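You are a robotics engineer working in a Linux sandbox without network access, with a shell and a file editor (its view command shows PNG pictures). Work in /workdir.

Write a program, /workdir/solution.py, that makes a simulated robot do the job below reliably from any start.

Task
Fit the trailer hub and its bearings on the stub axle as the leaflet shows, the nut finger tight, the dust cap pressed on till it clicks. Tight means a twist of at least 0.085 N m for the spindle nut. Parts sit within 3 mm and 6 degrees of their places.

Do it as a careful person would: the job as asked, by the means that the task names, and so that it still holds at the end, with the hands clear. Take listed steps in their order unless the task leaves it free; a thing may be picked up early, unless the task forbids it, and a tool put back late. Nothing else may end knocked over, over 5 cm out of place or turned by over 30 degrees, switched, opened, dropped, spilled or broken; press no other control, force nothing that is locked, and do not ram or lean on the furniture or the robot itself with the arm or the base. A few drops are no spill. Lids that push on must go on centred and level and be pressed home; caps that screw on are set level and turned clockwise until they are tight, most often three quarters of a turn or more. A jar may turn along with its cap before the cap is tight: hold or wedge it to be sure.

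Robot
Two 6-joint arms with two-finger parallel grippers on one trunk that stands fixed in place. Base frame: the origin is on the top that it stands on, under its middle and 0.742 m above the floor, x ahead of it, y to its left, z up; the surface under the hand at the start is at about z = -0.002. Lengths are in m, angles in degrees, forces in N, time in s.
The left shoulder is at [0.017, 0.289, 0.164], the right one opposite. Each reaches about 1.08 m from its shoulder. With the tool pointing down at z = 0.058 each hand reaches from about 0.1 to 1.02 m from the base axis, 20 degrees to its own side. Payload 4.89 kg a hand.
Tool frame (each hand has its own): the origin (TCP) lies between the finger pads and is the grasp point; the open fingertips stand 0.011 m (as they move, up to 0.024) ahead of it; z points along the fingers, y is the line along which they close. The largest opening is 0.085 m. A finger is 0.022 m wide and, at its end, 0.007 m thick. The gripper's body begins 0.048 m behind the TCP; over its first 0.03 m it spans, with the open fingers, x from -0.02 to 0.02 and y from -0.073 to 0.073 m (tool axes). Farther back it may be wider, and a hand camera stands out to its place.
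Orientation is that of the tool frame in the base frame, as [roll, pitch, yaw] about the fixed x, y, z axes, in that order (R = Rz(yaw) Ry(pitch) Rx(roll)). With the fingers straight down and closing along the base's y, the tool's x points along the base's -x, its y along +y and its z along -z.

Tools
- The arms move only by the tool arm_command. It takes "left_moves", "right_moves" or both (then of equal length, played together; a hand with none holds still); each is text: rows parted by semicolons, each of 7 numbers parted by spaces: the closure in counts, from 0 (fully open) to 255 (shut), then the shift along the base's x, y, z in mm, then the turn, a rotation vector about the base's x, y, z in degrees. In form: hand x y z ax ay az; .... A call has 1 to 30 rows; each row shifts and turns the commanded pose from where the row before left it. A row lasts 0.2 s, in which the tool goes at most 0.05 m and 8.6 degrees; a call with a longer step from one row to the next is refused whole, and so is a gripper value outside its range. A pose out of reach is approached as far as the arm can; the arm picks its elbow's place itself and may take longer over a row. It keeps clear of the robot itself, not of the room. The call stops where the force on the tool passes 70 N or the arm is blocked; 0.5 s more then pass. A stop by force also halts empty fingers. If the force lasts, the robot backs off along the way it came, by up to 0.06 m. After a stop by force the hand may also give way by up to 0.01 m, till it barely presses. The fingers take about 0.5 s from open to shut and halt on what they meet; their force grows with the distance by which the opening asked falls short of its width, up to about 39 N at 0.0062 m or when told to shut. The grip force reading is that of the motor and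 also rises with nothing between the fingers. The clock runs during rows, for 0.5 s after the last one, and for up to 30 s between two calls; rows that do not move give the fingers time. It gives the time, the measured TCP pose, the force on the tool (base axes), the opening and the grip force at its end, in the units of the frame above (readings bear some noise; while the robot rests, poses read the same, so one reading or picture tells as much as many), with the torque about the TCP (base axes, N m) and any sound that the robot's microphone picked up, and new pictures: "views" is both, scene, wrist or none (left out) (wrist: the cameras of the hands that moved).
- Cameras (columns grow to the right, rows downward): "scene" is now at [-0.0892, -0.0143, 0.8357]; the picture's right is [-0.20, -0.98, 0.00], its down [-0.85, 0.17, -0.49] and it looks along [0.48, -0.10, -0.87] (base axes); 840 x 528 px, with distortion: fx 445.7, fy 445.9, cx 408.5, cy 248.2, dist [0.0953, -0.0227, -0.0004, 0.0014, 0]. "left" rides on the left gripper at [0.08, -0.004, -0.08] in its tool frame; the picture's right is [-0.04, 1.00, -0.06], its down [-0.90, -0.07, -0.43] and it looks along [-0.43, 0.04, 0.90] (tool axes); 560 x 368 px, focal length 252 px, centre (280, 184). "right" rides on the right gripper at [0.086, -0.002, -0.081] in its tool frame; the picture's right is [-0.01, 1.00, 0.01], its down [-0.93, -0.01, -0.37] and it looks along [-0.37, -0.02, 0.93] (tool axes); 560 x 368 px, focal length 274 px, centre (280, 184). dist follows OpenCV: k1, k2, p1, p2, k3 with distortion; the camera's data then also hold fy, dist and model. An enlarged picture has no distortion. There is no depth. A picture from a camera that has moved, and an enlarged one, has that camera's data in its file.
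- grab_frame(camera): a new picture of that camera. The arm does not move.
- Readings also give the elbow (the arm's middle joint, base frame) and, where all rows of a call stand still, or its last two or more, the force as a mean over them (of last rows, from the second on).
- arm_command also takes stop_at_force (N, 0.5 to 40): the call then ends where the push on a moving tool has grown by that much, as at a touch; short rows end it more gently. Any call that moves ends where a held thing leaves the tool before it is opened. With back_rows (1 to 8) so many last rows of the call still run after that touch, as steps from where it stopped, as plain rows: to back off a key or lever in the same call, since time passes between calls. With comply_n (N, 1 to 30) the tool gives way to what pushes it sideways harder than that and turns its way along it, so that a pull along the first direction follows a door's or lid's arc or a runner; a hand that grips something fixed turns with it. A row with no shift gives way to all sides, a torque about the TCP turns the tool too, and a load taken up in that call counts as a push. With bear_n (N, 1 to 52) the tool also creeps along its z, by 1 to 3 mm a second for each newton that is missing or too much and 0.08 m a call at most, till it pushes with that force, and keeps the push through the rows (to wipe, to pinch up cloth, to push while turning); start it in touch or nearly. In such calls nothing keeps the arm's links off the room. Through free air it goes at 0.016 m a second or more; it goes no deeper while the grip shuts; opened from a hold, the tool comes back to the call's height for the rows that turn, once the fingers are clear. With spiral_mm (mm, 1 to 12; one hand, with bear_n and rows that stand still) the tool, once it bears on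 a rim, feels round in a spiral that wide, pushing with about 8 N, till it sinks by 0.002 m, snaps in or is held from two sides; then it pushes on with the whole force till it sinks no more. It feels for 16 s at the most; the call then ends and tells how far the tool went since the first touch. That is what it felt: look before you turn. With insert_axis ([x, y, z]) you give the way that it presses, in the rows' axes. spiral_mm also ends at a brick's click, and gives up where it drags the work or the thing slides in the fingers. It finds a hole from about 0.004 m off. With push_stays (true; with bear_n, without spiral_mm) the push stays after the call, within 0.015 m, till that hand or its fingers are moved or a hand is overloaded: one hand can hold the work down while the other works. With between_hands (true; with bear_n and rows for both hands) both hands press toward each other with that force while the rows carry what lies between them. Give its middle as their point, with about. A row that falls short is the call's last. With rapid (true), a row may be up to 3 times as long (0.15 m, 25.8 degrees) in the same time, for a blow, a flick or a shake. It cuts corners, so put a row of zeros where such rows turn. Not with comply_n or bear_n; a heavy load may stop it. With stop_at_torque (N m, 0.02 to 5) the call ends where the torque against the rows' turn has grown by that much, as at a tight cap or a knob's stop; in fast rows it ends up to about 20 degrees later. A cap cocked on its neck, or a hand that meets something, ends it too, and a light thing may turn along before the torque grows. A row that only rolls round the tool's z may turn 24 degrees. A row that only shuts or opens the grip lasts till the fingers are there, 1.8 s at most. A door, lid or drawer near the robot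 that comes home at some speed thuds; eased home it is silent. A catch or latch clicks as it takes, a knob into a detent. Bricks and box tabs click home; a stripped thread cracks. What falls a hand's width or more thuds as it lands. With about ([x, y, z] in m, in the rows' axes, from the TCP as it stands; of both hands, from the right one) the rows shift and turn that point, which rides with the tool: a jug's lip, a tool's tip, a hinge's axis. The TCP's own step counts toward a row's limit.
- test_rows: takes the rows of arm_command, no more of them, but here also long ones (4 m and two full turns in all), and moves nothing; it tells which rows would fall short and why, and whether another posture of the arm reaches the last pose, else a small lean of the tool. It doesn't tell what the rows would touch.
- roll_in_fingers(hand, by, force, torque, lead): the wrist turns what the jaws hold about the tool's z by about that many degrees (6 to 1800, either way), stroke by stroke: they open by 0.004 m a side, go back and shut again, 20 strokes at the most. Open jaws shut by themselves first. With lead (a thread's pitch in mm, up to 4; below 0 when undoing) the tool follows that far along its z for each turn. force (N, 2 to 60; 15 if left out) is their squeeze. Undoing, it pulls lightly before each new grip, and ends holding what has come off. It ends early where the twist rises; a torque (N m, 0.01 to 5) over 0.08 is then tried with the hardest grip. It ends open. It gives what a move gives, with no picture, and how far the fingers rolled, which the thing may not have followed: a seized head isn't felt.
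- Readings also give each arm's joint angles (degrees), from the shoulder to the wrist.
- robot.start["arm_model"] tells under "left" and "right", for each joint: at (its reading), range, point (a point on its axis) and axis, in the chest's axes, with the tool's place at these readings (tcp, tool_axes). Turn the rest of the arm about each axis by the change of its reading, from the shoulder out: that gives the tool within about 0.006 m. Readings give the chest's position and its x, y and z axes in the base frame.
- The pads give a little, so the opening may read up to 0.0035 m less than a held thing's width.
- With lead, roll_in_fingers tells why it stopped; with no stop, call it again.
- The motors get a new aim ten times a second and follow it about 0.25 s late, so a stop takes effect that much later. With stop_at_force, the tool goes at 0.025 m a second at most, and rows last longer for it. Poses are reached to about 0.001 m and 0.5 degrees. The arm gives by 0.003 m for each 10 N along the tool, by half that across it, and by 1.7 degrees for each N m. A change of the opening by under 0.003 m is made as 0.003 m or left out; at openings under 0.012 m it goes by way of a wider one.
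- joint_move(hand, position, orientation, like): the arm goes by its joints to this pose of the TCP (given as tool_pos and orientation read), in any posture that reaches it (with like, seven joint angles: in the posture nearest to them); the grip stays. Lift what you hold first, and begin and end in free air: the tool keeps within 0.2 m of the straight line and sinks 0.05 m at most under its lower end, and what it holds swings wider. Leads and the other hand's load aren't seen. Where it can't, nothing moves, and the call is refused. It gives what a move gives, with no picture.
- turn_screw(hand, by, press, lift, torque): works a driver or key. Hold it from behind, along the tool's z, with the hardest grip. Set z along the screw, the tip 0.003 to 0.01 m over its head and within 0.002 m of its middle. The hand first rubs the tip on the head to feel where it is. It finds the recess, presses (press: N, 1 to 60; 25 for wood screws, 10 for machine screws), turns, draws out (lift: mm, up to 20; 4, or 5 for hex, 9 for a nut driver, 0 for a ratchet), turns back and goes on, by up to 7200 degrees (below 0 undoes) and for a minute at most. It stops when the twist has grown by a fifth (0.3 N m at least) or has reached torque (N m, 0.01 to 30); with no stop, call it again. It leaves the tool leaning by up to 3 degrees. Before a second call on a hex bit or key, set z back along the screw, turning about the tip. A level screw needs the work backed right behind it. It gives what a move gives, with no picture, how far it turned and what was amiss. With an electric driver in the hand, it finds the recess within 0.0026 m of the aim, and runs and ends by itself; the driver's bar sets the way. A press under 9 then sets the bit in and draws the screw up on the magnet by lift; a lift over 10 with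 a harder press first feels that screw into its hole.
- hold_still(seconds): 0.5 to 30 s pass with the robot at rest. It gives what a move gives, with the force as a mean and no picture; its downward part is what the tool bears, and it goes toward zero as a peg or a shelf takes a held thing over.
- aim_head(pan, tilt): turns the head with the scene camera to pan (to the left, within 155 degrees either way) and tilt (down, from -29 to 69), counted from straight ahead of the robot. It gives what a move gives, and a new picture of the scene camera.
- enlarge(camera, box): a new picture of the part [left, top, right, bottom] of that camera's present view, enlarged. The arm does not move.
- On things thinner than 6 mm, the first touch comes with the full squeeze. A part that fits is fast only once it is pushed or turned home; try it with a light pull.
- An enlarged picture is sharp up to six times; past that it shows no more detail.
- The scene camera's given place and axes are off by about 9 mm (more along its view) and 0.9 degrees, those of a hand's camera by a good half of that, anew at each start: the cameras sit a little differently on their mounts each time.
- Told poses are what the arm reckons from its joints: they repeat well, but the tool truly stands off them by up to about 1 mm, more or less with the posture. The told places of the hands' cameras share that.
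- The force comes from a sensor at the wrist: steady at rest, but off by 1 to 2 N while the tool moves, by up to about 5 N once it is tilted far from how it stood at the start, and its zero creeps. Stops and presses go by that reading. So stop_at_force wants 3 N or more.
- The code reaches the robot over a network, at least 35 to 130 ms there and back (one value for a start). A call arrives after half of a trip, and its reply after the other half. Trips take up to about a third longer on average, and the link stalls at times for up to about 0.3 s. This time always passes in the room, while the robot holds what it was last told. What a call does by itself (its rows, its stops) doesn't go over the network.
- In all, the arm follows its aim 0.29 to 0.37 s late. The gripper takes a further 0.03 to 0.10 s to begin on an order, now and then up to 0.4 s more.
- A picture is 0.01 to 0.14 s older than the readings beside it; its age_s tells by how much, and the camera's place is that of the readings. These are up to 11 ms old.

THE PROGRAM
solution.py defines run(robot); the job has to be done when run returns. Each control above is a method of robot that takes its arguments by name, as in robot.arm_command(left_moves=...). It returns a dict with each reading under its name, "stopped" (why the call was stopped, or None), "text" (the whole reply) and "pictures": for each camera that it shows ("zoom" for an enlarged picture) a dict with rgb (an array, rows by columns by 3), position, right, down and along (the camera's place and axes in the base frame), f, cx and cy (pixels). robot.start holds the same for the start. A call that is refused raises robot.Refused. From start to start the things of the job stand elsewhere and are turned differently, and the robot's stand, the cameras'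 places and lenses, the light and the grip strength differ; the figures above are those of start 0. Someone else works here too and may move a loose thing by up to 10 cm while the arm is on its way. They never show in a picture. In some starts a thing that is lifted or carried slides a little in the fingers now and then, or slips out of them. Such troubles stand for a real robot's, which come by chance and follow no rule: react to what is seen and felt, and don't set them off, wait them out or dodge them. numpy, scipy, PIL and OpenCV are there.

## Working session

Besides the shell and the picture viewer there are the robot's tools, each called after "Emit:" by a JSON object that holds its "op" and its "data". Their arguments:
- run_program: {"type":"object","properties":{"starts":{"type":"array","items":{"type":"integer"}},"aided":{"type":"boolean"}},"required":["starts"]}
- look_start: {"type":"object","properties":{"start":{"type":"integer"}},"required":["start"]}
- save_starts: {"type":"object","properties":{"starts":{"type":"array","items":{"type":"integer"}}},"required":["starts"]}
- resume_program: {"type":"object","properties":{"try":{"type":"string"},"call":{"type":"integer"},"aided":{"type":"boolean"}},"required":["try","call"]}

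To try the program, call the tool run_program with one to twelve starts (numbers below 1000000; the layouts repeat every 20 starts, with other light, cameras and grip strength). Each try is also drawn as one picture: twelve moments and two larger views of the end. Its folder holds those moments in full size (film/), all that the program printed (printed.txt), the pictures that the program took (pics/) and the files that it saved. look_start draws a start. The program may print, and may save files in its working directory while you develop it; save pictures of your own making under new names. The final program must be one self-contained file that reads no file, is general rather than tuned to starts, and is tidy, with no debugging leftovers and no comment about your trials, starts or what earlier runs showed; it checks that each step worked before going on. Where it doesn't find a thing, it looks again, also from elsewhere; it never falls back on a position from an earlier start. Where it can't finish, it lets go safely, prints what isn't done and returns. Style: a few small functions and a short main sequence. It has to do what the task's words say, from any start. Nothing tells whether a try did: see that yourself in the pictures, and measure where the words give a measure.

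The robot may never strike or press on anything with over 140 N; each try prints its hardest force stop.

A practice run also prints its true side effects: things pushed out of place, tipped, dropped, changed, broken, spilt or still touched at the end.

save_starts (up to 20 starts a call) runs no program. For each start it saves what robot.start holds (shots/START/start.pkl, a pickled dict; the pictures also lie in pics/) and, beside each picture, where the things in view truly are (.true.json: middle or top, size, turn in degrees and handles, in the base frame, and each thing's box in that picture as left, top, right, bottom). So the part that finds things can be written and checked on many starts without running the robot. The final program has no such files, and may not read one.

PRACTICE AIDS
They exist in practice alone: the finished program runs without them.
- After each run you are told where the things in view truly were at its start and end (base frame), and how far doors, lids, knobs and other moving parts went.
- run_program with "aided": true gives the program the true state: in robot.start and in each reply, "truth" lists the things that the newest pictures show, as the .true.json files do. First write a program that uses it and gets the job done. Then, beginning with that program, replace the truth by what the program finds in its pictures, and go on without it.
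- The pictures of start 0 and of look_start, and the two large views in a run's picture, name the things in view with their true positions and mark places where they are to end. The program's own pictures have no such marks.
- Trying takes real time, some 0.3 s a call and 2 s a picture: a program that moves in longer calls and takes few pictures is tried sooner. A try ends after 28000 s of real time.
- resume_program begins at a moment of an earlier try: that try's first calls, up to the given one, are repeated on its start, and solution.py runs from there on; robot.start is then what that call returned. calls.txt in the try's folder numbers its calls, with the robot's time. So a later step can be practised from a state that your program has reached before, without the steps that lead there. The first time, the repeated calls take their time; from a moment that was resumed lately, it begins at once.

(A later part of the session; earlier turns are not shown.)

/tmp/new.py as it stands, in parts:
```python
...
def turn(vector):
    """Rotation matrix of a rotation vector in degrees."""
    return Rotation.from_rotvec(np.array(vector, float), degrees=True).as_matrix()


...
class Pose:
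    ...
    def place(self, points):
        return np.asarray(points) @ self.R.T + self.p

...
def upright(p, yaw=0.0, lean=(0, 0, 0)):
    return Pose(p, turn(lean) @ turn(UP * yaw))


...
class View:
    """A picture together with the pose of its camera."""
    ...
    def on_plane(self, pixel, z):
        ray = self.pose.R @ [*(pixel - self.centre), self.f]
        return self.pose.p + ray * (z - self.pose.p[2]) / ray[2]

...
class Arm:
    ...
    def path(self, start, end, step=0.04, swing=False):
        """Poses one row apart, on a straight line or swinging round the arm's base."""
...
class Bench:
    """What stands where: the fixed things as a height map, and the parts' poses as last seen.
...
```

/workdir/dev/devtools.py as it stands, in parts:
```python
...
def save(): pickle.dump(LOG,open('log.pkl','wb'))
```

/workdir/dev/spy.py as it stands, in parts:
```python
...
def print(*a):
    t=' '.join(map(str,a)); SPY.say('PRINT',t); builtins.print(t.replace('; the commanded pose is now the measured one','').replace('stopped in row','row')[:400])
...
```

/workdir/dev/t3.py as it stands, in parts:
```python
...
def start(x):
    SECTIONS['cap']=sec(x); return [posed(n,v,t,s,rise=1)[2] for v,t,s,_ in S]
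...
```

View /tmp/ends036.png

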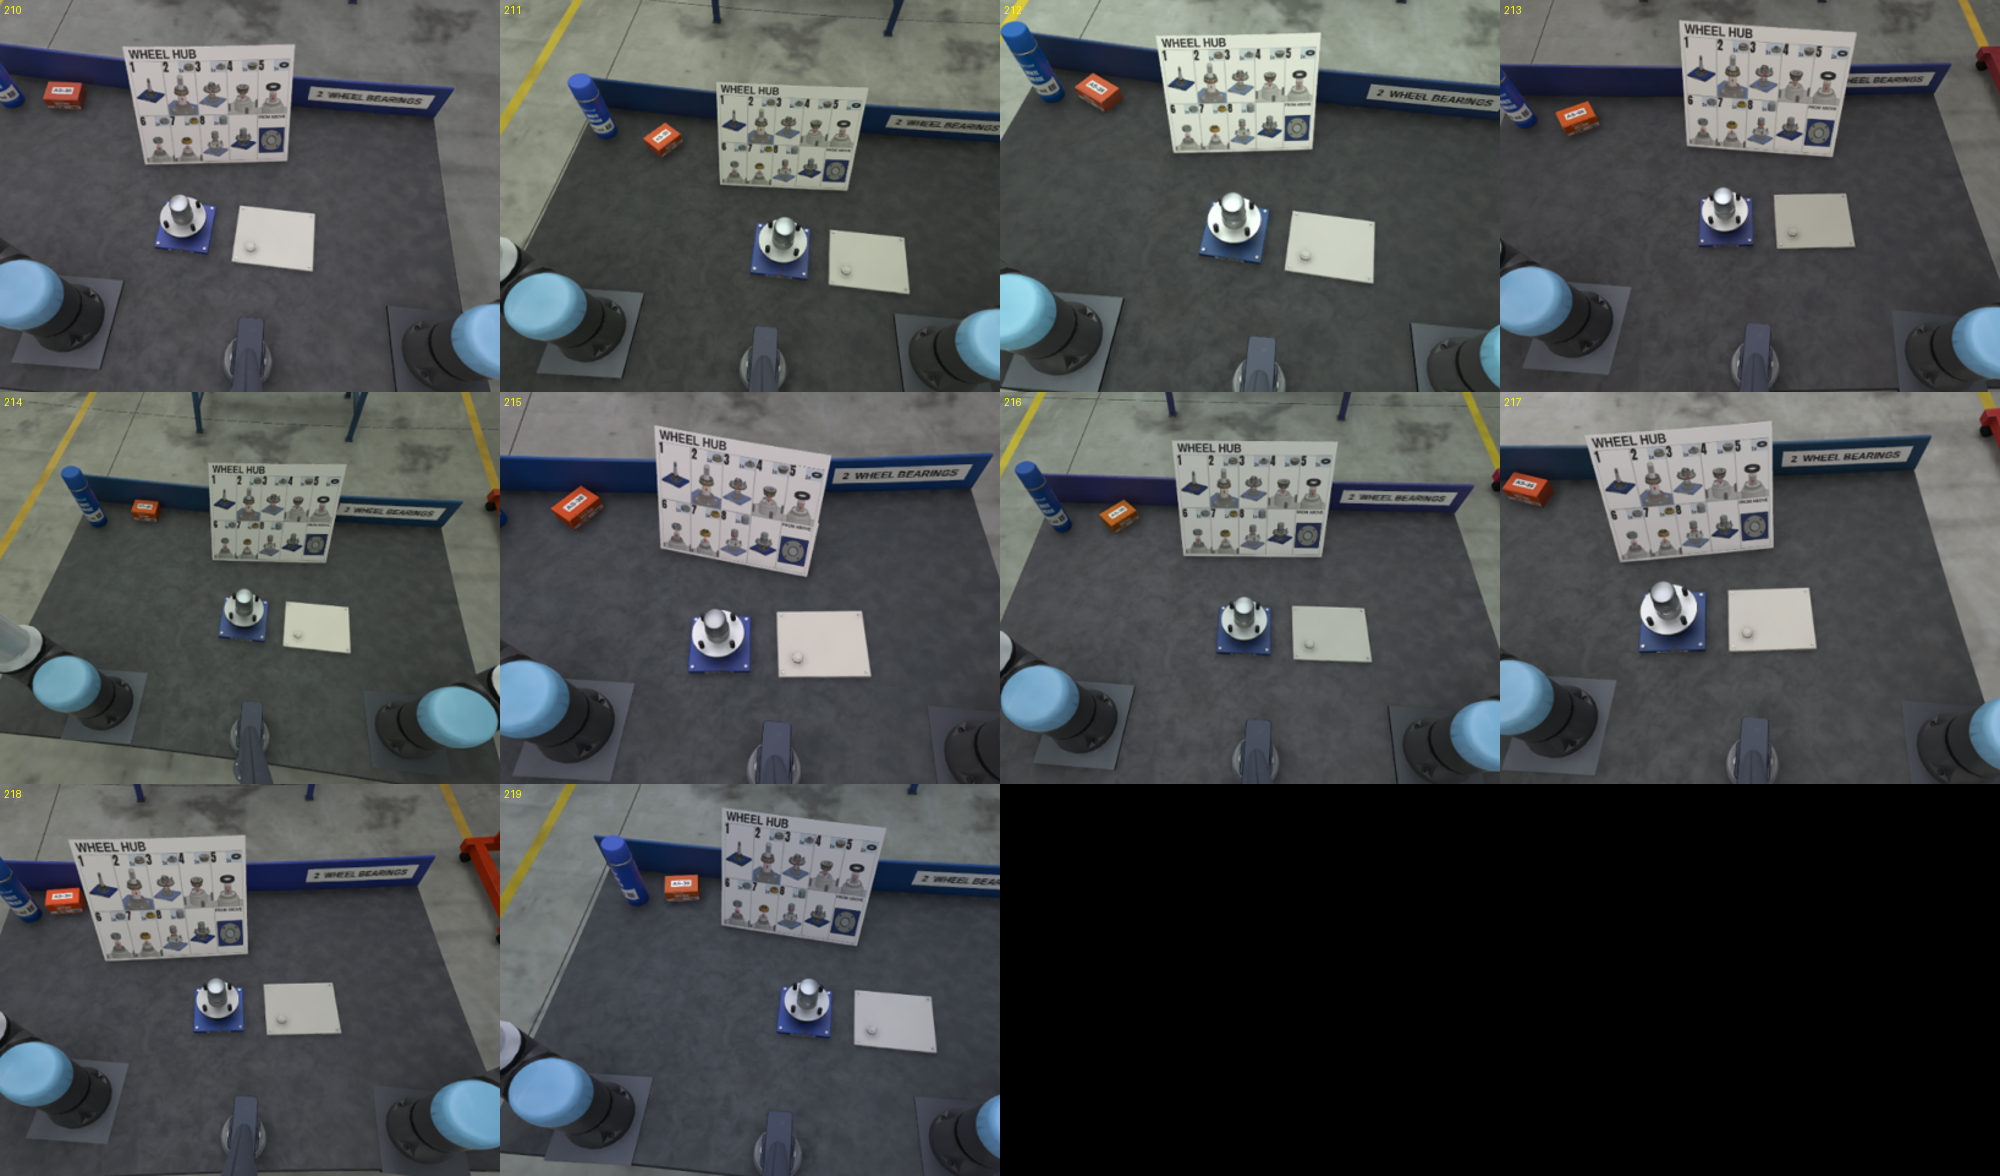

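Emit:
{"op": "run_program", "data": {"starts": [220,221,222,223,224,225,226,227,228,229]}}

```text
start 220: the program ran to its end; ended at 1108 s after 447 calls; force stops 0; side effects: none; picture: runs/037_start220/film.png
truly, at the start (base frame, m): large taper bearing middle [0.484, 0.091, 0.006], turned 43.0 degrees; trailer hub middle [0.371, 0.231, 0.026], turned 8.0 degrees; small taper bearing middle [0.494, 0.001, 0.006], turned 172.0 degrees; thrust washer middle [0.281, -0.139, 0.018], turned -96.0 degrees; nut retainer middle [0.208, -0.33, 0.006], turned 77.0 degrees; spindle nut middle [0.508, -0.245, 0.004], turned -145.0 degrees; dust cap middle [0.515, 0.174, 0.021], turned 87.0 degrees; leaflet middle [0.677, -0.012, 0.137], turned -96.0 degrees
truly, at the end (base frame, m): large taper bearing middle [0.339, 0.036, 0.051], turned 43.0 degrees; trailer hub middle [0.338, 0.036, 0.072], turned -6.0 degrees; small taper bearing middle [0.339, 0.036, 0.097], turned 168.0 degrees; thrust washer middle [0.338, 0.036, 0.107], turned -83.0 degrees; nut retainer middle [0.338, 0.037, 0.122], turned 114.0 degrees; dust cap middle [0.338, 0.036, 0.116], turned 61.0 degrees
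The nut: the fingers did not close on it
The nut: the fingers met something beside it

start 221: the program ran to its end; ended at 1020 s after 409 calls; force stops 0; side effects: none; picture: runs/037_start221/film.png
truly, at the start (base frame, m): large taper bearing middle [0.514, 0.048, 0.006], turned 83.0 degrees; trailer hub middle [0.298, 0.356, 0.026], turned 43.0 degrees; small taper bearing middle [0.54, -0.026, 0.006], turned -19.0 degrees; thrust washer middle [0.387, -0.149, 0.008], turned -70.0 degrees; nut retainer middle [0.161, -0.209, 0.006], turned 85.0 degrees; spindle nut middle [0.358, -0.062, 0.01], turned -177.0 degrees; dust cap middle [0.517, 0.185, 0.021], turned 60.0 degrees; leaflet middle [0.701, -0.045, 0.126], turned -95.0 degrees; axle seal box middle [0.729, 0.541, 0.018], turned -117.0 degrees; white grease can middle [0.732, 0.694, 0.092], turned -79.0 degrees
truly, at the end (base frame, m): large taper bearing middle [0.375, 0.067, 0.051], turned 100.0 degrees; trailer hub middle [0.375, 0.067, 0.073], turned 1.0 degrees; small taper bearing middle [0.375, 0.067, 0.098], turned -1.0 degrees; thrust washer middle [0.374, 0.067, 0.108], turned -40.0 degrees; nut retainer middle [0.375, 0.067, 0.122], turned 128.0 degrees; dust cap middle [0.375, 0.067, 0.116], turned 43.0 degrees

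start 222: the program ran to its end; ended at 917 s after 375 calls; force stops 0; side effects: none; picture: runs/037_start222/film.png
truly, at the start (base frame, m): large taper bearing middle [0.364, -0.233, 0.007], turned 98.0 degrees; trailer hub middle [0.418, 0.161, 0.02], turned 113.0 degrees; small taper bearing middle [0.585, -0.118, -0.001], turned 32.0 degrees; thrust washer middle [0.315, -0.176, 0.01], turned -85.0 degrees; nut retainer middle [0.517, -0.22, -0.001], turned 135.0 degrees; spindle nut middle [0.225, -0.187, -0.003], turned -13.0 degrees; dust cap middle [0.359, 0.304, 0.015], turned -95.0 degrees; leaflet middle [0.665, 0.169, 0.114], turned -84.0 degrees
truly, at the end (base frame, m): large taper bearing middle [0.338, 0.007, 0.047], turned 122.0 degrees; trailer hub middle [0.339, 0.007, 0.07], turned 95.0 degrees; small taper bearing middle [0.338, 0.007, 0.097], turned 57.0 degrees; thrust washer middle [0.337, 0.007, 0.108], turned -100.0 degrees; nut retainer middle [0.339, 0.007, 0.124], turned 163.0 degrees; dust cap middle [0.339, 0.007, 0.117], turned -112.0 degrees

start 223: the program ran to its end; ended at 921 s after 387 calls; force stops 0; side effects: none; picture: runs/037_start223/film.png
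truly, at the start (base frame, m): large taper bearing middle [0.291, 0.142, 0.002], turned 143.0 degrees; trailer hub middle [0.166, 0.261, 0.023], turned -66.0 degrees; small taper bearing middle [0.226, -0.151, 0.002], turned 71.0 degrees; thrust washer middle [0.299, -0.197, 0.014], turned -86.0 degrees; nut retainer middle [0.495, -0.321, 0.002], turned 160.0 degrees; spindle nut middle [0.196, 0.026, 0.001], turned 20.0 degrees; dust cap middle [0.434, 0.152, 0.018], turned 21.0 degrees; leaflet middle [0.67, -0.053, 0.117], turned -92.0 degrees; axle seal box middle [0.681, 0.426, 0.013], turned -107.0 degrees
truly, at the end (base frame, m): trailer hub middle [0.327, -0.015, 0.071], turned -176.0 degrees; small taper bearing middle [0.327, -0.014, 0.096], turned 108.0 degrees; thrust washer middle [0.327, -0.014, 0.107], turned -62.0 degrees; nut retainer middle [0.327, -0.014, 0.122], turned -158.0 degrees; dust cap middle [0.327, -0.015, 0.115], turned 18.0 degrees

start 224: the program ran to its end; ended at 979 s after 388 calls; force stops 0; side effects: none; picture: runs/037_start224/film.png
truly, at the start (base frame, m): large taper bearing middle [0.152, -0.195, 0.0], turned -1.0 degrees; trailer hub middle [0.444, 0.257, 0.019], turned 70.0 degrees; small taper bearing middle [0.453, 0.065, 0.0], turned -135.0 degrees; thrust washer middle [0.277, -0.017, 0.013], turned -97.0 degrees; nut retainer middle [0.247, -0.061, 0.008], turned 155.0 degrees; spindle nut middle [0.211, 0.156, -0.001], turned 51.0 degrees; dust cap middle [0.328, 0.059, 0.015], turned 92.0 degrees; leaflet middle [0.637, 0.167, 0.125], turned -99.0 degrees
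truly, at the end (base frame, m): trailer hub middle [0.337, 0.157, 0.063], turned -6.0 degrees; small taper bearing middle [0.337, 0.157, 0.087], turned -131.0 degrees; thrust washer middle [0.338, 0.157, 0.096], turned -70.0 degrees; nut retainer middle [0.337, 0.157, 0.11], turned -139.0 degrees; dust cap middle [0.337, 0.157, 0.104], turned 8.0 degrees

start 225: the program ran to its end; ended at 1106 s after 447 calls; force stops 0; side effects: none; picture: runs/037_start225/film.png
truly, at the start (base frame, m): large taper bearing middle [0.333, -0.202, 0.013], turned 172.0 degrees; trailer hub middle [0.479, 0.032, 0.024], turned -69.0 degrees; small taper bearing middle [0.491, -0.119, 0.005], turned -137.0 degrees; thrust washer middle [0.35, -0.089, 0.008], turned -104.0 degrees; nut retainer middle [0.249, -0.219, 0.01], turned 152.0 degrees; spindle nut middle [0.17, -0.012, 0.004], turned -82.0 degrees; dust cap middle [0.327, 0.253, 0.02], turned 58.0 degrees; leaflet middle [0.685, 0.018, 0.124], turned -87.0 degrees
truly, at the end (base frame, m): trailer hub middle [0.335, 0.088, 0.069], turned 2.0 degrees; small taper bearing middle [0.336, 0.088, 0.093], turned -113.0 degrees; thrust washer middle [0.336, 0.089, 0.102], turned -85.0 degrees; nut retainer middle [0.336, 0.088, 0.116], turned 149.0 degrees; dust cap middle [0.335, 0.088, 0.11], turned 43.0 degrees
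The hub: stopped in row 7 (right hand): the held thing left the tool; the commanded pose is now the measured one

start 226: the program ran to its end; ended at 1052 s after 445 calls; force stops 0; side effects: none; picture: runs/037_start226/film.png
truly, at the start (base frame, m): large taper bearing middle [0.452, 0.082, 0.001], turned 130.0 degrees; trailer hub middle [0.288, 0.233, 0.02], turned -141.0 degrees; small taper bearing middle [0.488, -0.282, 0.001], turned 110.0 degrees; thrust washer middle [0.283, -0.084, 0.013], turned -90.0 degrees; nut retainer middle [0.328, -0.26, 0.005], turned 30.0 degrees; spindle nut middle [0.175, 0.024, -0.001], turned 131.0 degrees; dust cap middle [0.367, -0.003, 0.016], turned 125.0 degrees; leaflet middle [0.643, 0.029, 0.12], turned -80.0 degrees
truly, at the end (base frame, m): large taper bearing middle [0.323, 0.097, 0.045], turned 134.0 degrees; trailer hub middle [0.323, 0.097, 0.066], turned -90.0 degrees; small taper bearing middle [0.323, 0.097, 0.09], turned 161.0 degrees; thrust washer middle [0.323, 0.097, 0.1], turned -70.0 degrees; nut retainer middle [0.323, 0.096, 0.114], turned 69.0 degrees; dust cap middle [0.323, 0.097, 0.108], turned 85.0 degrees
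The nut: the fingers did not close on it

start 227: the program ran to its end; ended at 1073 s after 419 calls; force stops 0; side effects: none; picture: runs/037_start227/film.png
truly, at the start (base frame, m): large taper bearing middle [0.392, -0.147, 0.006], turned -126.0 degrees; trailer hub middle [0.248, 0.255, 0.027], turned -103.0 degrees; small taper bearing middle [0.118, 0.061, 0.006], turned 169.0 degrees; thrust washer middle [0.206, -0.11, 0.018], turned -91.0 degrees; nut retainer middle [0.074, -0.276, 0.006], turned -45.0 degrees; spindle nut middle [0.418, 0.042, 0.005], turned -113.0 degrees; dust cap middle [0.375, 0.161, 0.022], turned 14.0 degrees; leaflet middle [0.57, 0.051, 0.14], turned -91.0 degrees
truly, at the end (base frame, m): large taper bearing middle [0.248, 0.069, 0.052], turned -83.0 degrees; trailer hub middle [0.248, 0.069, 0.075], turned -91.0 degrees; small taper bearing middle [0.248, 0.069, 0.101], turned 159.0 degrees; thrust washer middle [0.248, 0.068, 0.111], turned -81.0 degrees; nut retainer middle [0.248, 0.069, 0.126], turned -14.0 degrees; spindle nut middle [0.248, 0.069, 0.12], turned 123.0 degrees; dust cap middle [0.248, 0.069, 0.119], turned -13.0 degrees
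The nut: the fingers did not close on it

start 228: the program ran to its end; ended at 1093 s after 447 calls; force stops 0; side effects: none; picture: runs/037_start228/film.png
truly, at the start (base frame, m): large taper bearing middle [0.16, -0.192, 0.0], turned -129.0 degrees; trailer hub middle [0.463, 0.352, 0.019], turned 146.0 degrees; small taper bearing middle [0.16, -0.029, 0.0], turned -112.0 degrees; thrust washer middle [0.312, -0.084, 0.012], turned -96.0 degrees; nut retainer middle [0.354, -0.186, 0.008], turned 1.0 degrees; spindle nut middle [0.519, -0.047, -0.002], turned 47.0 degrees; dust cap middle [0.513, 0.22, 0.014], turned 10.0 degrees; leaflet middle [0.737, 0.069, 0.132], turned -98.0 degrees
truly, at the end (base frame, m): trailer hub middle [0.372, 0.091, 0.063], turned 174.0 degrees; small taper bearing middle [0.372, 0.091, 0.087], turned -89.0 degrees; thrust washer middle [0.371, 0.092, 0.096], turned -78.0 degrees; nut retainer middle [0.372, 0.091, 0.11], turned 30.0 degrees; spindle nut middle [0.372, 0.091, 0.105], turned 23.0 degrees; dust cap middle [0.372, 0.091, 0.104], turned -6.0 degrees
The large bearing: the fingers did not close on it

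start 229: the program ran to its end; ended at 1064 s after 432 calls; force stops 0; side effects: none; picture: runs/037_start229/film.png
truly, at the start (base frame, m): large taper bearing middle [0.399, 0.085, 0.007], turned 53.0 degrees; trailer hub middle [0.005, 0.218, 0.029], turned 45.0 degrees; small taper bearing middle [0.398, -0.008, 0.007], turned -7.0 degrees; thrust washer middle [0.232, -0.075, 0.018], turned -85.0 degrees; nut retainer middle [0.208, -0.022, 0.012], turned 165.0 degrees; spindle nut middle [0.292, -0.134, 0.013], turned -41.0 degrees; dust cap middle [0.365, 0.258, 0.023], turned -63.0 degrees; leaflet middle [0.589, 0.197, 0.132], turned -94.0 degrees; axle seal box middle [0.561, 0.59, 0.019], turned -87.0 degrees; white grease can middle [0.577, 0.755, 0.096], turned -75.0 degrees
truly, at the end (base frame, m): large taper bearing middle [0.258, 0.108, 0.056], turned 66.0 degrees; trailer hub middle [0.258, 0.108, 0.079], turned 95.0 degrees; small taper bearing middle [0.258, 0.108, 0.106], turned 19.0 degrees; thrust washer middle [0.258, 0.107, 0.117], turned -28.0 degrees; nut retainer middle [0.257, 0.107, 0.133], turned 174.0 degrees; dust cap middle [0.258, 0.108, 0.126], turned -67.0 degrees
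The large bearing: stopped in row 5 (right hand): the held thing left the tool; the commanded pose is now the measured one
```

```bash
cd /workdir; python3 - <<'E'
import glob, numpy as np, json, os
from PIL import Image, ImageDraw
tiles=[]
for s in range(220,230):
    f=sorted(glob.glob(f'runs/037_start{s}/film/*.png'))[-1]
    im=Image.open(f).convert('RGB'); w,h=im.size
    im=im.crop((int(w*.18),0,int(w*.82),int(h*.8))).resize((440,345))
    ImageDraw.Draw(im).text((4,4),str(s),fill=(255,255,0))
    tiles.append(np.array(im))
tiles+= [tiles[0]*0]*2
Image.fromarray(np.vstack([np.hstack(tiles[i:i+4]) for i in (0,4,8)])).save('/tmp/ends037.png')
d={220:(72,97,107,122,116),221:(73,98,108,122,116),222:(70,97,108,124,117),223:(71,96,107,122,115),224:(63,87,96,110,104),225:(69,93,102,116,110),226:(66,90,100,114,108),227:(75,101,111,126,119),228:(63,87,96,110,104),229:(79,106,117,133,126)}
nom=np.array([46.8+28,100,110,116.3+8,95+23])
for s,v in d.items():
    A=np.column_stack([nom,np.ones(5)]); c=np.linalg.lstsq(A,np.array(v,float),rcond=None)[0]
    print(s, 'scale %.3f'%c[0], np.round(v-A@c,1))
for s in (220,226,227,228):
    print(s)
    for f in sorted(glob.glob(f'runs/037_start{s}/pics/*zoom.json')):
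        j=json.load(open(f))
        p=j.get('position')
        if p[2]<0.3 and int(os.path.basename(f)[:3])>90: print('  ',os.path.basename(f),np.round(p,3))
E
```

```text
220 scale 1.013 [ 0.2 -0.3 -0.4  0.1  0.5]
221 scale 0.992 [-0.  -0.   0.1 -0.1  0.1]
222 scale 1.090 [ 0.2 -0.3 -0.2  0.2  0.1]
223 scale 1.029 [ 0.3 -0.6  0.1  0.4 -0.1]
224 scale 0.948 [ 0.   0.1 -0.3  0.1  0.1]
225 scale 0.948 [ 0.   0.1 -0.3  0.1  0.1]
226 scale 0.972 [ 0.2 -0.3 -0.1  0.1  0.2]
227 scale 1.025 [-0.   0.2 -0.1  0.2 -0.3]
228 scale 0.948 [ 0.   0.1 -0.3  0.1  0.1]
229 scale 1.090 [ 0.2 -0.3 -0.2  0.2  0.1]
220
   116_zoom.json [0.426 0.032 0.16 ]
   126_zoom.json [ 0.279 -0.022  0.251]
   152_zoom.json [ 0.28  -0.022  0.266]
   160_zoom.json [0.384 0.149 0.181]
   170_zoom.json [ 0.329 -0.046  0.272]
   216_zoom.json [ 0.436 -0.057  0.161]
   224_zoom.json [ 0.28  -0.022  0.254]
   250_zoom.json [ 0.279 -0.022  0.267]
   258_zoom.json [ 0.206 -0.178  0.181]
   269_zoom.json [ 0.278 -0.022  0.243]
   293_zoom.json [ 0.44  -0.291  0.161]
   327_zoom.json [ 0.528 -0.336  0.162]
   361_zoom.json [ 0.499 -0.309  0.162]
   372_zoom.json [ 0.28  -0.022  0.255]
   431_zoom.json [ 0.19  -0.252  0.161]
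   442_zoom.json [0.279 0.088 0.253]
   465_zoom.json [0.438 0.196 0.177]
   474_zoom.json [0.278 0.088 0.26 ]
226
   124_zoom.json [0.395 0.031 0.151]
   134_zoom.json [0.269 0.04  0.24 ]
   158_zoom.json [0.269 0.039 0.258]
   166_zoom.json [0.224 0.189 0.17 ]
   176_zoom.json [0.318 0.019 0.26 ]
   223_zoom.json [ 0.413 -0.278  0.151]
   233_zoom.json [0.27  0.039 0.242]
   257_zoom.json [0.27  0.04  0.257]
   264_zoom.json [ 0.222 -0.134  0.173]
   275_zoom.json [0.269 0.04  0.232]
   303_zoom.json [0.1   0.013 0.152]
   340_zoom.json [ 0.109 -0.092  0.151]
   350_zoom.json [0.27  0.04  0.244]
   430_zoom.json [ 0.304 -0.335  0.154]
   440_zoom.json [0.271 0.04  0.244]
   465_zoom.json [ 0.343 -0.076  0.167]
   475_zoom.json [0.269 0.04  0.249]
227
   118_zoom.json [ 0.318 -0.165  0.158]
   127_zoom.json [0.202 0.008 0.251]
   152_zoom.json [0.202 0.007 0.262]
   160_zoom.json [0.23  0.181 0.176]
   169_zoom.json [ 0.244 -0.007  0.273]
   215_zoom.json [ 0.078 -0.004  0.157]
   225_zoom.json [0.203 0.007 0.254]
   252_zoom.json [0.203 0.007 0.262]
   260_zoom.json [ 0.146 -0.162  0.179]
   271_zoom.json [0.202 0.006 0.241]
   296_zoom.json [ 0.388 -0.029  0.156]
   332_zoom.json [ 0.345 -0.063  0.156]
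   341_zoom.json [0.202 0.008 0.254]
   407_zoom.json [ 0.047 -0.202  0.158]
   414_zoom.json [0.187 0.12  0.254]
   439_zoom.json [0.298 0.176 0.172]
   447_zoom.json [0.186 0.118 0.262]
228
   118_zoom.json [ 0.14  -0.118  0.15 ]
   159_zoom.json [ 0.065 -0.17   0.149]
   168_zoom.json [0.302 0.13  0.237]
   192_zoom.json [0.302 0.131 0.255]
   200_zoom.json [0.397 0.398 0.168]
   210_zoom.json [0.292 0.099 0.256]
   254_zoom.json [0.121 0.039 0.149]
   262_zoom.json [0.302 0.131 0.237]
   289_zoom.json [0.302 0.131 0.257]
   303_zoom.json [0.302 0.13  0.256]
   311_zoom.json [ 0.253 -0.028  0.172]
   323_zoom.json [0.302 0.131 0.227]
   348_zoom.json [ 0.442 -0.03   0.15 ]
   354_zoom.json [0.301 0.13  0.237]
   434_zoom.json [ 0.315 -0.119  0.158]
   441_zoom.json [0.302 0.131 0.238]
   466_zoom.json [0.436 0.241 0.165]
   473_zoom.json [0.303 0.131 0.244]
```

View /tmp/ends037.png

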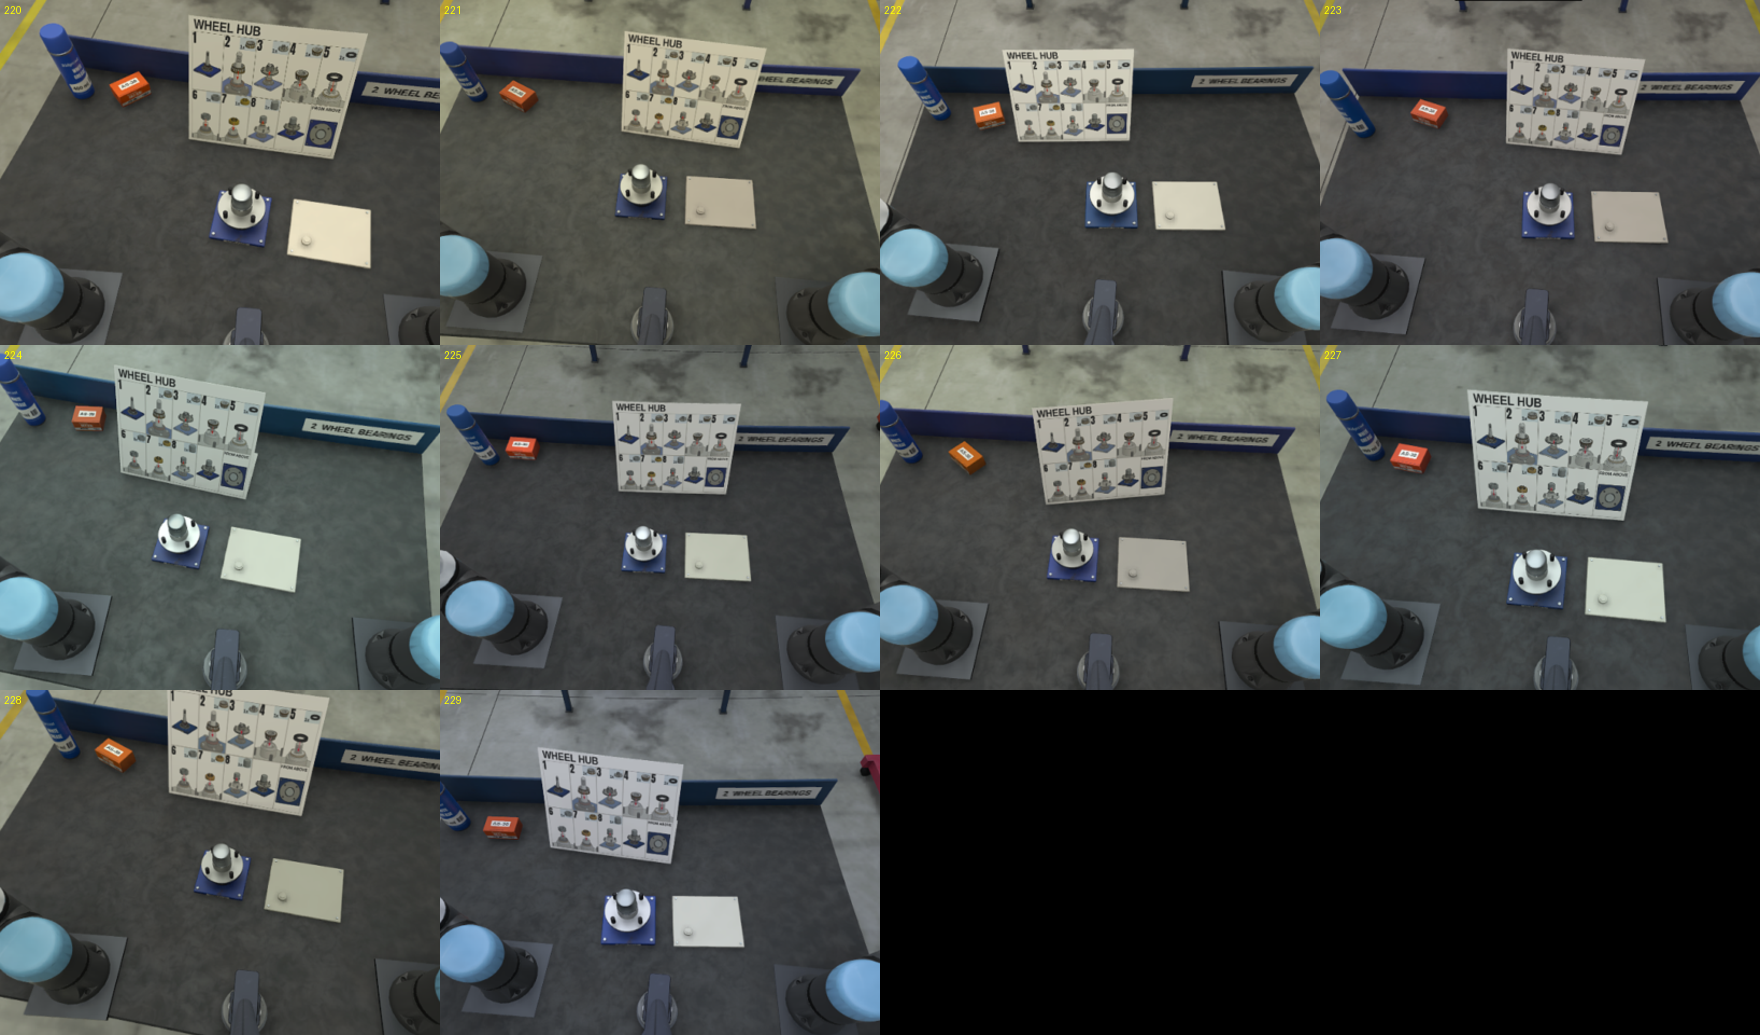

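```bash
cd /workdir; python3 - <<'E'
import numpy as np, json
from PIL import Image, ImageDraw
L=[(220,293),(220,327),(220,361),(226,303),(226,340),(227,296),(227,332),(228,118),(228,159)]
t=[]
for s,n in L:
    im=Image.open(f'runs/037_start{s}/pics/{n}_zoom.png').convert('RGB'); w,h=im.size
    j=json.load(open(f'runs/037_start{s}/pics/{n}_zoom.json'))
    ray=np.array(j['right'])*(w/2-j['cx'])+np.array(j['down'])*(h/2-j['cy'])+np.array(j['along'])*j['f']
    p=np.array(j['position']); q=p+ray*(0.003-p[2])/ray[2]
    print(s,n,np.round(q[:2],3))
    im=im.resize((400,263)); ImageDraw.Draw(im).text((4,4),f'{s} {n} {np.round(q[:2],3)}',fill=(255,255,0)); t.append(np.array(im))
Image.fromarray(np.vstack([np.hstack(t[i:i+3]) for i in (0,3,6)])).save('/tmp/miss037.png')
E
cmp solution.py runs/037_start229/solution.py && echo same; grep -n -E "open\(|np\.load|pickle|truth|imwrite|\.save\(" solution.py
```

```text
220 293 [ 0.502 -0.25 ]
220 327 [ 0.565 -0.269]
220 361 [ 0.563 -0.268]
226 303 [0.176 0.024]
226 340 [ 0.136 -0.022]
227 296 [0.418 0.041]
227 332 [0.378 0.004]
228 118 [ 0.155 -0.2  ]
228 159 [ 0.081 -0.253]
same
```

View /tmp/miss037.png

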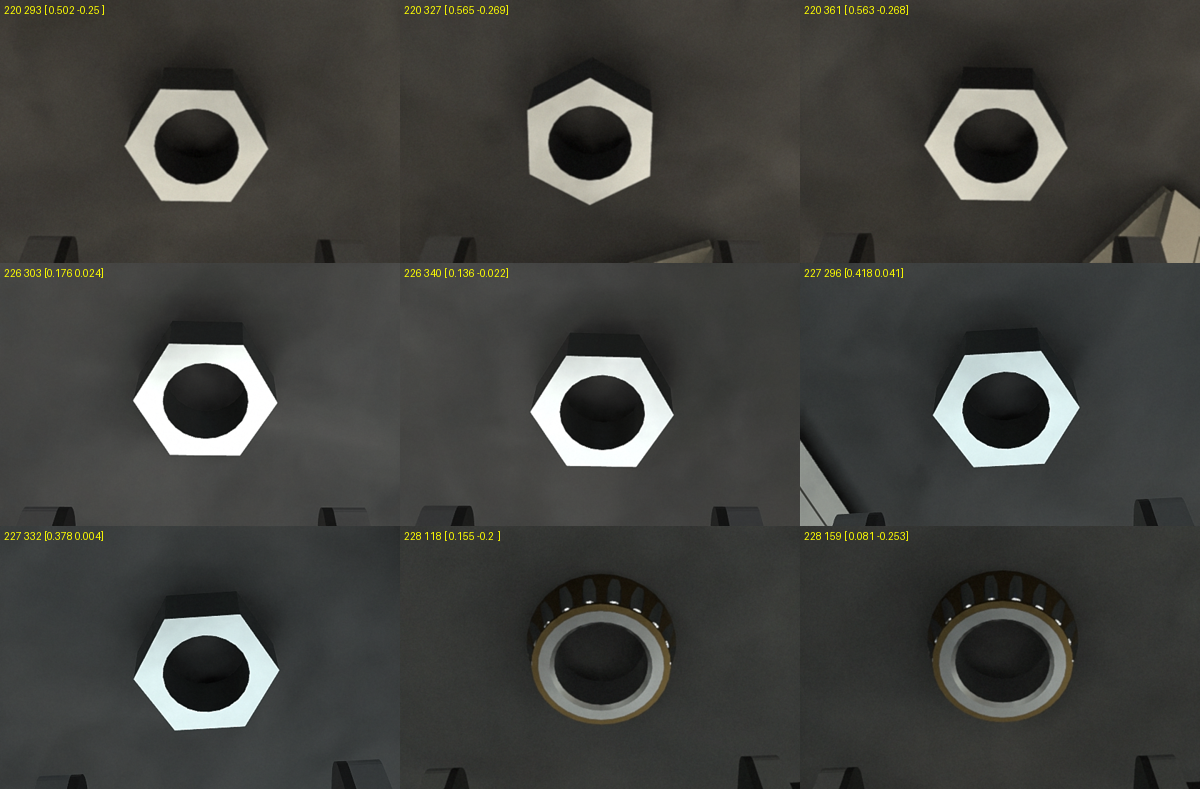

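```bash
cd /workdir; cp solution.py dev/old/solution_037.py; cp -r dev/src dev/old/src6; python3 - <<'E'
import json
for n in (293,327,361):
    print(n, {k:v for k,v in json.load(open(f'/workdir/runs/037_start220/pics/{n}_zoom.json')).items()})
E
sed -n 262,335p runs/037_start220/calls.txt | paste - - - 
```

```text
293 {'position': [0.4395, -0.2912, 0.1613], 'right': [-0.5942, 0.8041, 0.0222], 'down': [0.7301, 0.5275, 0.4344], 'along': [0.3375, 0.2743, -0.9005], 'f': 1111.8, 'cx': 329.7, 'cy': 190.8, 'age_s': 0.021}
327 {'position': [0.5283, -0.3358, 0.1623], 'right': [-0.9072, 0.4204, 0.0149], 'down': [0.3844, 0.8139, 0.4357], 'along': [0.171, 0.4009, -0.9], 'f': 1102.9, 'cx': 327.0, 'cy': 193.0, 'age_s': 0.026}
361 {'position': [0.4986, -0.309, 0.1616], 'right': [-0.5768, 0.8166, 0.0202], 'down': [0.7411, 0.5128, 0.4332], 'along': [0.3434, 0.2649, -0.901], 'f': 1111.8, 'cx': 325.2, 'cy': 186.3, 'age_s': 0.028}
262 545.9 s arm_command	263 547.6 s arm_command	264 547.6 s test_rows
265 550.7 s arm_command	266 552.9 s arm_command	267 559.7 s arm_command
268 562.0 s arm_command	269 562.1 s enlarge	270 562.1 s enlarge
271 562.2 s enlarge	272 562.3 s enlarge	273 562.3 s enlarge
274 562.4 s enlarge	275 562.5 s enlarge	276 562.5 s enlarge
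277 562.6 s enlarge	278 575.2 s test_rows	279 576.9 s arm_command
280 583.6 s arm_command	281 590.3 s arm_command	282 592.2 s arm_command
283 599.0 s arm_command	284 602.1 s arm_command	285 603.6 s arm_command
286 605.1 s arm_command	287 605.2 s enlarge	288 606.0 s test_rows
289 610.3 s arm_command	290 614.8 s arm_command	291 616.3 s arm_command
292 617.8 s arm_command	293 621.4 s arm_command	294 621.5 s test_rows
295 623.4 s arm_command	296 625.1 s arm_command	297 625.1 s test_rows
298 627.9 s arm_command	299 630.0 s arm_command	300 637.6 s arm_command
301 641.0 s arm_command	302 641.1 s enlarge	303 641.2 s enlarge
304 641.2 s enlarge	305 641.3 s enlarge	306 641.3 s enlarge
307 641.4 s enlarge	308 641.5 s enlarge	309 641.5 s enlarge
310 641.6 s enlarge	311 655.4 s test_rows	312 662.1 s arm_command
313 668.9 s arm_command	314 670.9 s arm_command	315 677.6 s arm_command
316 680.9 s arm_command	317 682.4 s arm_command	318 682.5 s enlarge
319 683.2 s test_rows	320 685.3 s arm_command	321 689.4 s arm_command
322 691.0 s arm_command	323 697.5 s arm_command	324 699.0 s arm_command
325 704.9 s arm_command	326 706.4 s arm_command	327 707.3 s arm_command
328 708.9 s arm_command	329 708.9 s enlarge	330 710.6 s arm_command
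331 712.9 s arm_command	332 716.6 s arm_command	333 718.7 s arm_command
334 720.2 s arm_command	335 720.2 s test_rows	
```

```bash
cd /workdir; cat > solution.py <<'E'
def run(robot):
    print(robot.start["text"])
    r = robot.grab_frame(camera="right")
    robot.enlarge(camera="scene", box=[480, 40, 760, 216])
E
```

```text
(no output)
```

Emit:
{"op": "resume_program", "data": {"try": "037_start220", "call": 290}}

```text
start 220: the program ran to its end; ended at 615 s after 2 calls; force stops 0; side effects: none; picture: runs/038_start220/film.png
truly, at the start (base frame, m): large taper bearing middle [0.484, 0.091, 0.006], turned 43.0 degrees; trailer hub middle [0.371, 0.231, 0.026], turned 8.0 degrees; small taper bearing middle [0.494, 0.001, 0.006], turned 172.0 degrees; thrust washer middle [0.281, -0.139, 0.018], turned -96.0 degrees; nut retainer middle [0.208, -0.33, 0.006], turned 77.0 degrees; spindle nut middle [0.508, -0.245, 0.004], turned -145.0 degrees; dust cap middle [0.515, 0.174, 0.021], turned 87.0 degrees; leaflet middle [0.677, -0.012, 0.137], turned -96.0 degrees
truly, at the end (base frame, m): large taper bearing middle [0.339, 0.036, 0.051], turned 43.0 degrees; trailer hub middle [0.338, 0.036, 0.072], turned -6.0 degrees; small taper bearing middle [0.339, 0.036, 0.097], turned 168.0 degrees; thrust washer middle [0.338, 0.036, 0.107], turned -83.0 degrees; nut retainer middle [0.208, -0.33, 0.006], turned 77.0 degrees; spindle nut middle [0.568, -0.264, 0.004], turned -146.0 degrees; dust cap middle [0.515, 0.174, 0.021], turned 87.0 degrees; leaflet middle [0.677, -0.012, 0.137], turned -96.0 degrees
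time_s: 614.8
left_tool_pos: [-0.3112, 0.7546, 0.3396]
left_orientation: [-179.9, 0.2, -27.6]
left_force: [0.3, -0.2, 0.4]
left_ft_torque: [0.04, 0.04, 0.01]
left_width: 0.0852
left_grasp_force: 0.2
left_joint angles: [-153.6, -1.5, 0.0, 92.6, 91.3, 89.9, -1.1]
left_elbow: [0.073, 0.4212, 0.5889]
right_tool_pos: [0.5684, -0.2641, 0.0847]
right_orientation: [-179.8, 0.3, 154.0]
right_force: [0.2, -1.6, 0.0]
right_ft_torque: [0.21, 0.04, 0.02]
right_width: 0.0381
right_grasp_force: 0.2
right_joint angles: [2.6, 15.1, 0.0, 114.2, 129.5, 90.3, 28.6]
right_elbow: [0.17, -0.4079, 0.5742]
right joints allow a turn about the tool's z of: [140.0, -200.0]
chest position: [0.0001, -0.0, 0.164]
chest axes: [[1.0, 0.0, 0.0], [0.0, 1.0, 0.0], [0.0, 0.0, 1.0]]
head pan, tilt: [4.9, 63.9]
```

```bash
cd /workdir; cp dev/old/solution_037.py solution.py; cmp solution.py runs/037_start229/solution.py && echo restored; ls -d runs/038*; ls runs/038*/pics | tail -8
```

```text
restored
runs/038_start220
334_right.json
334_right.png
335_zoom.json
335_zoom.png
```

```bash
cd /workdir; cat > solution.py <<'E'
def run(robot):
    print("\n".join(l for l in robot.start["text"].splitlines() if "left_" not in l))
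    r = robot.grab_frame(camera="right")
    robot.enlarge(camera="scene", box=[440, 0, 840, 251])
E
```

```text
(no output)
```

Emit:
{"op": "resume_program", "data": {"try": "037_start220", "call": 293}}

```text
start 220: the program ran to its end; ended at 622 s after 2 calls; force stops 0; side effects: none; picture: runs/039_start220/film.png
truly, at the start (base frame, m): large taper bearing middle [0.484, 0.091, 0.006], turned 43.0 degrees; trailer hub middle [0.371, 0.231, 0.026], turned 8.0 degrees; small taper bearing middle [0.494, 0.001, 0.006], turned 172.0 degrees; thrust washer middle [0.281, -0.139, 0.018], turned -96.0 degrees; nut retainer middle [0.208, -0.33, 0.006], turned 77.0 degrees; spindle nut middle [0.508, -0.245, 0.004], turned -145.0 degrees; dust cap middle [0.515, 0.174, 0.021], turned 87.0 degrees; leaflet middle [0.677, -0.012, 0.137], turned -96.0 degrees
truly, at the end (base frame, m): trailer hub middle [0.338, 0.036, 0.072], turned -6.0 degrees; small taper bearing middle [0.339, 0.036, 0.097], turned 168.0 degrees; thrust washer middle [0.338, 0.036, 0.107], turned -83.0 degrees; nut retainer middle [0.208, -0.33, 0.006], turned 77.0 degrees; spindle nut middle [0.568, -0.264, 0.004], turned -146.0 degrees; dust cap middle [0.515, 0.174, 0.021], turned 87.0 degrees; leaflet middle [0.679, -0.011, 0.137], turned -96.0 degrees
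time_s: 621.4
right_tool_pos: [0.5677, -0.2648, 0.0567]
right_orientation: [179.7, 0.1, 154.0]
right_force: [0.4, -1.7, -1.0]
right_ft_torque: [0.24, 0.08, -0.01]
right_width: 0.0381
right_grasp_force: 0.2
right_joint angles: [2.3, 17.7, 0.0, 116.0, 133.9, 89.8, 28.3]
right_elbow: [0.189, -0.4079, 0.5692]
right joints allow a turn about the tool's z of: [140.0, -200.0]
chest position: [0.0001, -0.0, 0.164]
chest axes: [[1.0, 0.0, 0.0], [0.0, 1.0, 0.0], [0.0, 0.0, 1.0]]
head pan, tilt: [4.9, 63.9]
stopped in row 15 (right hand): the force on the tool changed by as much as was asked; the commanded pose now lies on the row's line, as far along as the tool got
```

```bash
cd /workdir; cp dev/old/solution_037.py solution.py; cmp solution.py runs/037_start229/solution.py && echo restored; python3 - <<'E'
import glob, numpy as np
from PIL import Image
fs=sorted(glob.glob('/workdir/runs/039_start220/pics/*.png')); print(fs)
ims=[Image.open(f).convert('RGB') for f in fs]
Image.fromarray(np.hstack([np.array(i.resize((int(i.width*528/i.height),528))) for i in ims])).save('/tmp/touch220.png')
E
```

```text
restored
['/workdir/runs/039_start220/pics/338_right.png', '/workdir/runs/039_start220/pics/339_zoom.png']
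```

View /tmp/touch220.png

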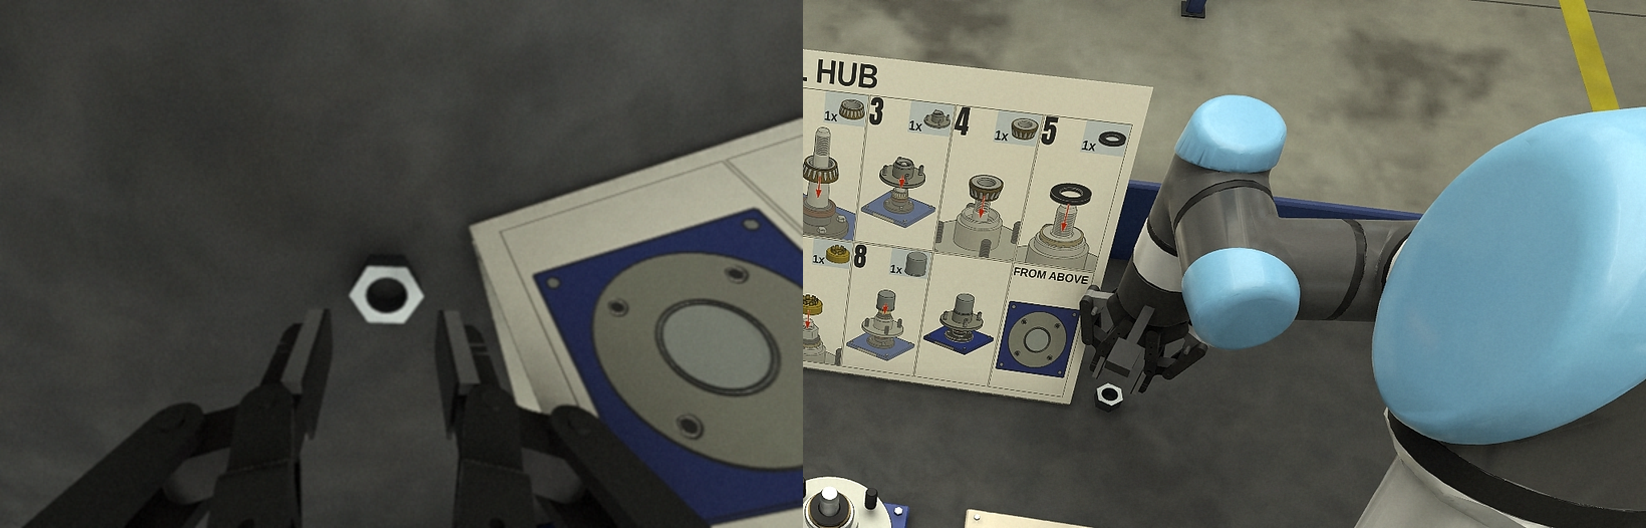

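```bash
cd /workdir; python3 - <<'E'
import json, numpy as np, glob
from PIL import Image
import solution as S
def pic(f):
    j=json.load(open(f+'.json')); j['rgb']=np.array(Image.open(f+'.png').convert('RGB')); return j
w=S.View(pic('runs/039_start220/pics/338_right')); z=S.View(pic('runs/039_start220/pics/339_zoom'))
kw=w.size[1]/528; kz=z.size[1]/528; off=int(w.size[0]/kw)
print(w.size,z.size,off)
print('nut wrist',w.on_plane(np.array([386,294])*kw,0.011),'scene',z.on_plane(np.array([1109-off,394])*kz,0.011))
cw=w.on_plane(np.array([470,226])*kw,0.002); cz=z.on_plane(np.array([1070-off,404])*kz,0.002)
print('corner',cw,cz)
# the right edge lies in the vertical plane through the corner, with normal = leaflet's y
for yaw in (-6,):
    n=S.turn(S.UP*yaw)[:,1]; ex=S.turn(S.UP*yaw)[:,0]
    for v,c,px in ((z,cz,np.array([1152-off,88])*kz),(w,cw,np.array([540,400])*kw)):
        ray=v.pose.R@[*(px-v.centre),v.f]; p=v.pose.p+ray*((c-v.pose.p)@n)/(ray@n)
        print(np.round(p,3),'lean',(p-c)@ex/(p[2]-c[2]))
fs=sorted(glob.glob('runs/037_start220/pics/*zoom.json'))
for f in fs[:20]:
    j=json.load(open(f))
    if j['position'][2]>0.7 and j['f']<500:
        v=S.View(pic(f[:-5])); b=S.Bench(v,S.upright([0.338,0.036,-0.002],-6),1.0)
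        print(f,'model corner',np.round(b.leaflet.place([0,-0.21,0]),3),b.leaflet.yaw)
E
```

```text
[560 368] [840 526] 803
nut wrist [ 0.56032817 -0.26249546  0.011     ] scene [ 0.57123609 -0.28053797  0.011     ]
corner [ 0.55096806 -0.22077004  0.002     ] [ 0.56034827 -0.23823134  0.002     ]
[ 0.745 -0.258  0.262] lean 0.7150637425179704
[ 0.582 -0.224  0.064] lean 0.49451592502753444
runs/037_start220/pics/013_zoom.json model corner [ 0.552 -0.253 -0.002] -6.000000000000001
runs/037_start220/pics/093_zoom.json model corner [ 0.552 -0.253 -0.002] -6.000000000000001
```

```bash
cd /workdir; rm -rf __pycache__; for r in runs/036_start210 runs/037_start229; do cmp solution.py $r/solution.py && echo "same as $r"; done; python3 -B -c "import solution; print(solution.run)"; cat runs/03[67]_start*/printed.txt | sort | uniq -c
```

```text
same as runs/036_start210
same as runs/037_start229
<function run at 0x7f6f4f929800>
      2 The hub: it is not where it was seen
      1 The hub: stopped in row 5 (right hand): the held thing left the tool; the commanded pose is now the measured one
      1 The hub: stopped in row 7 (right hand): the held thing left the tool; the commanded pose is now the measured one
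      2 The large bearing: stopped in row 5 (right hand): the held thing left the tool; the commanded pose is now the measured one
      1 The large bearing: the fingers did not close on it
      1 The nut: stopped in row 7 (right hand): the held thing left the tool; the commanded pose is now the measured one
      3 The nut: the fingers did not close on it
      1 The nut: the fingers met something beside it
      1 The washer: it is not where it was seen
```

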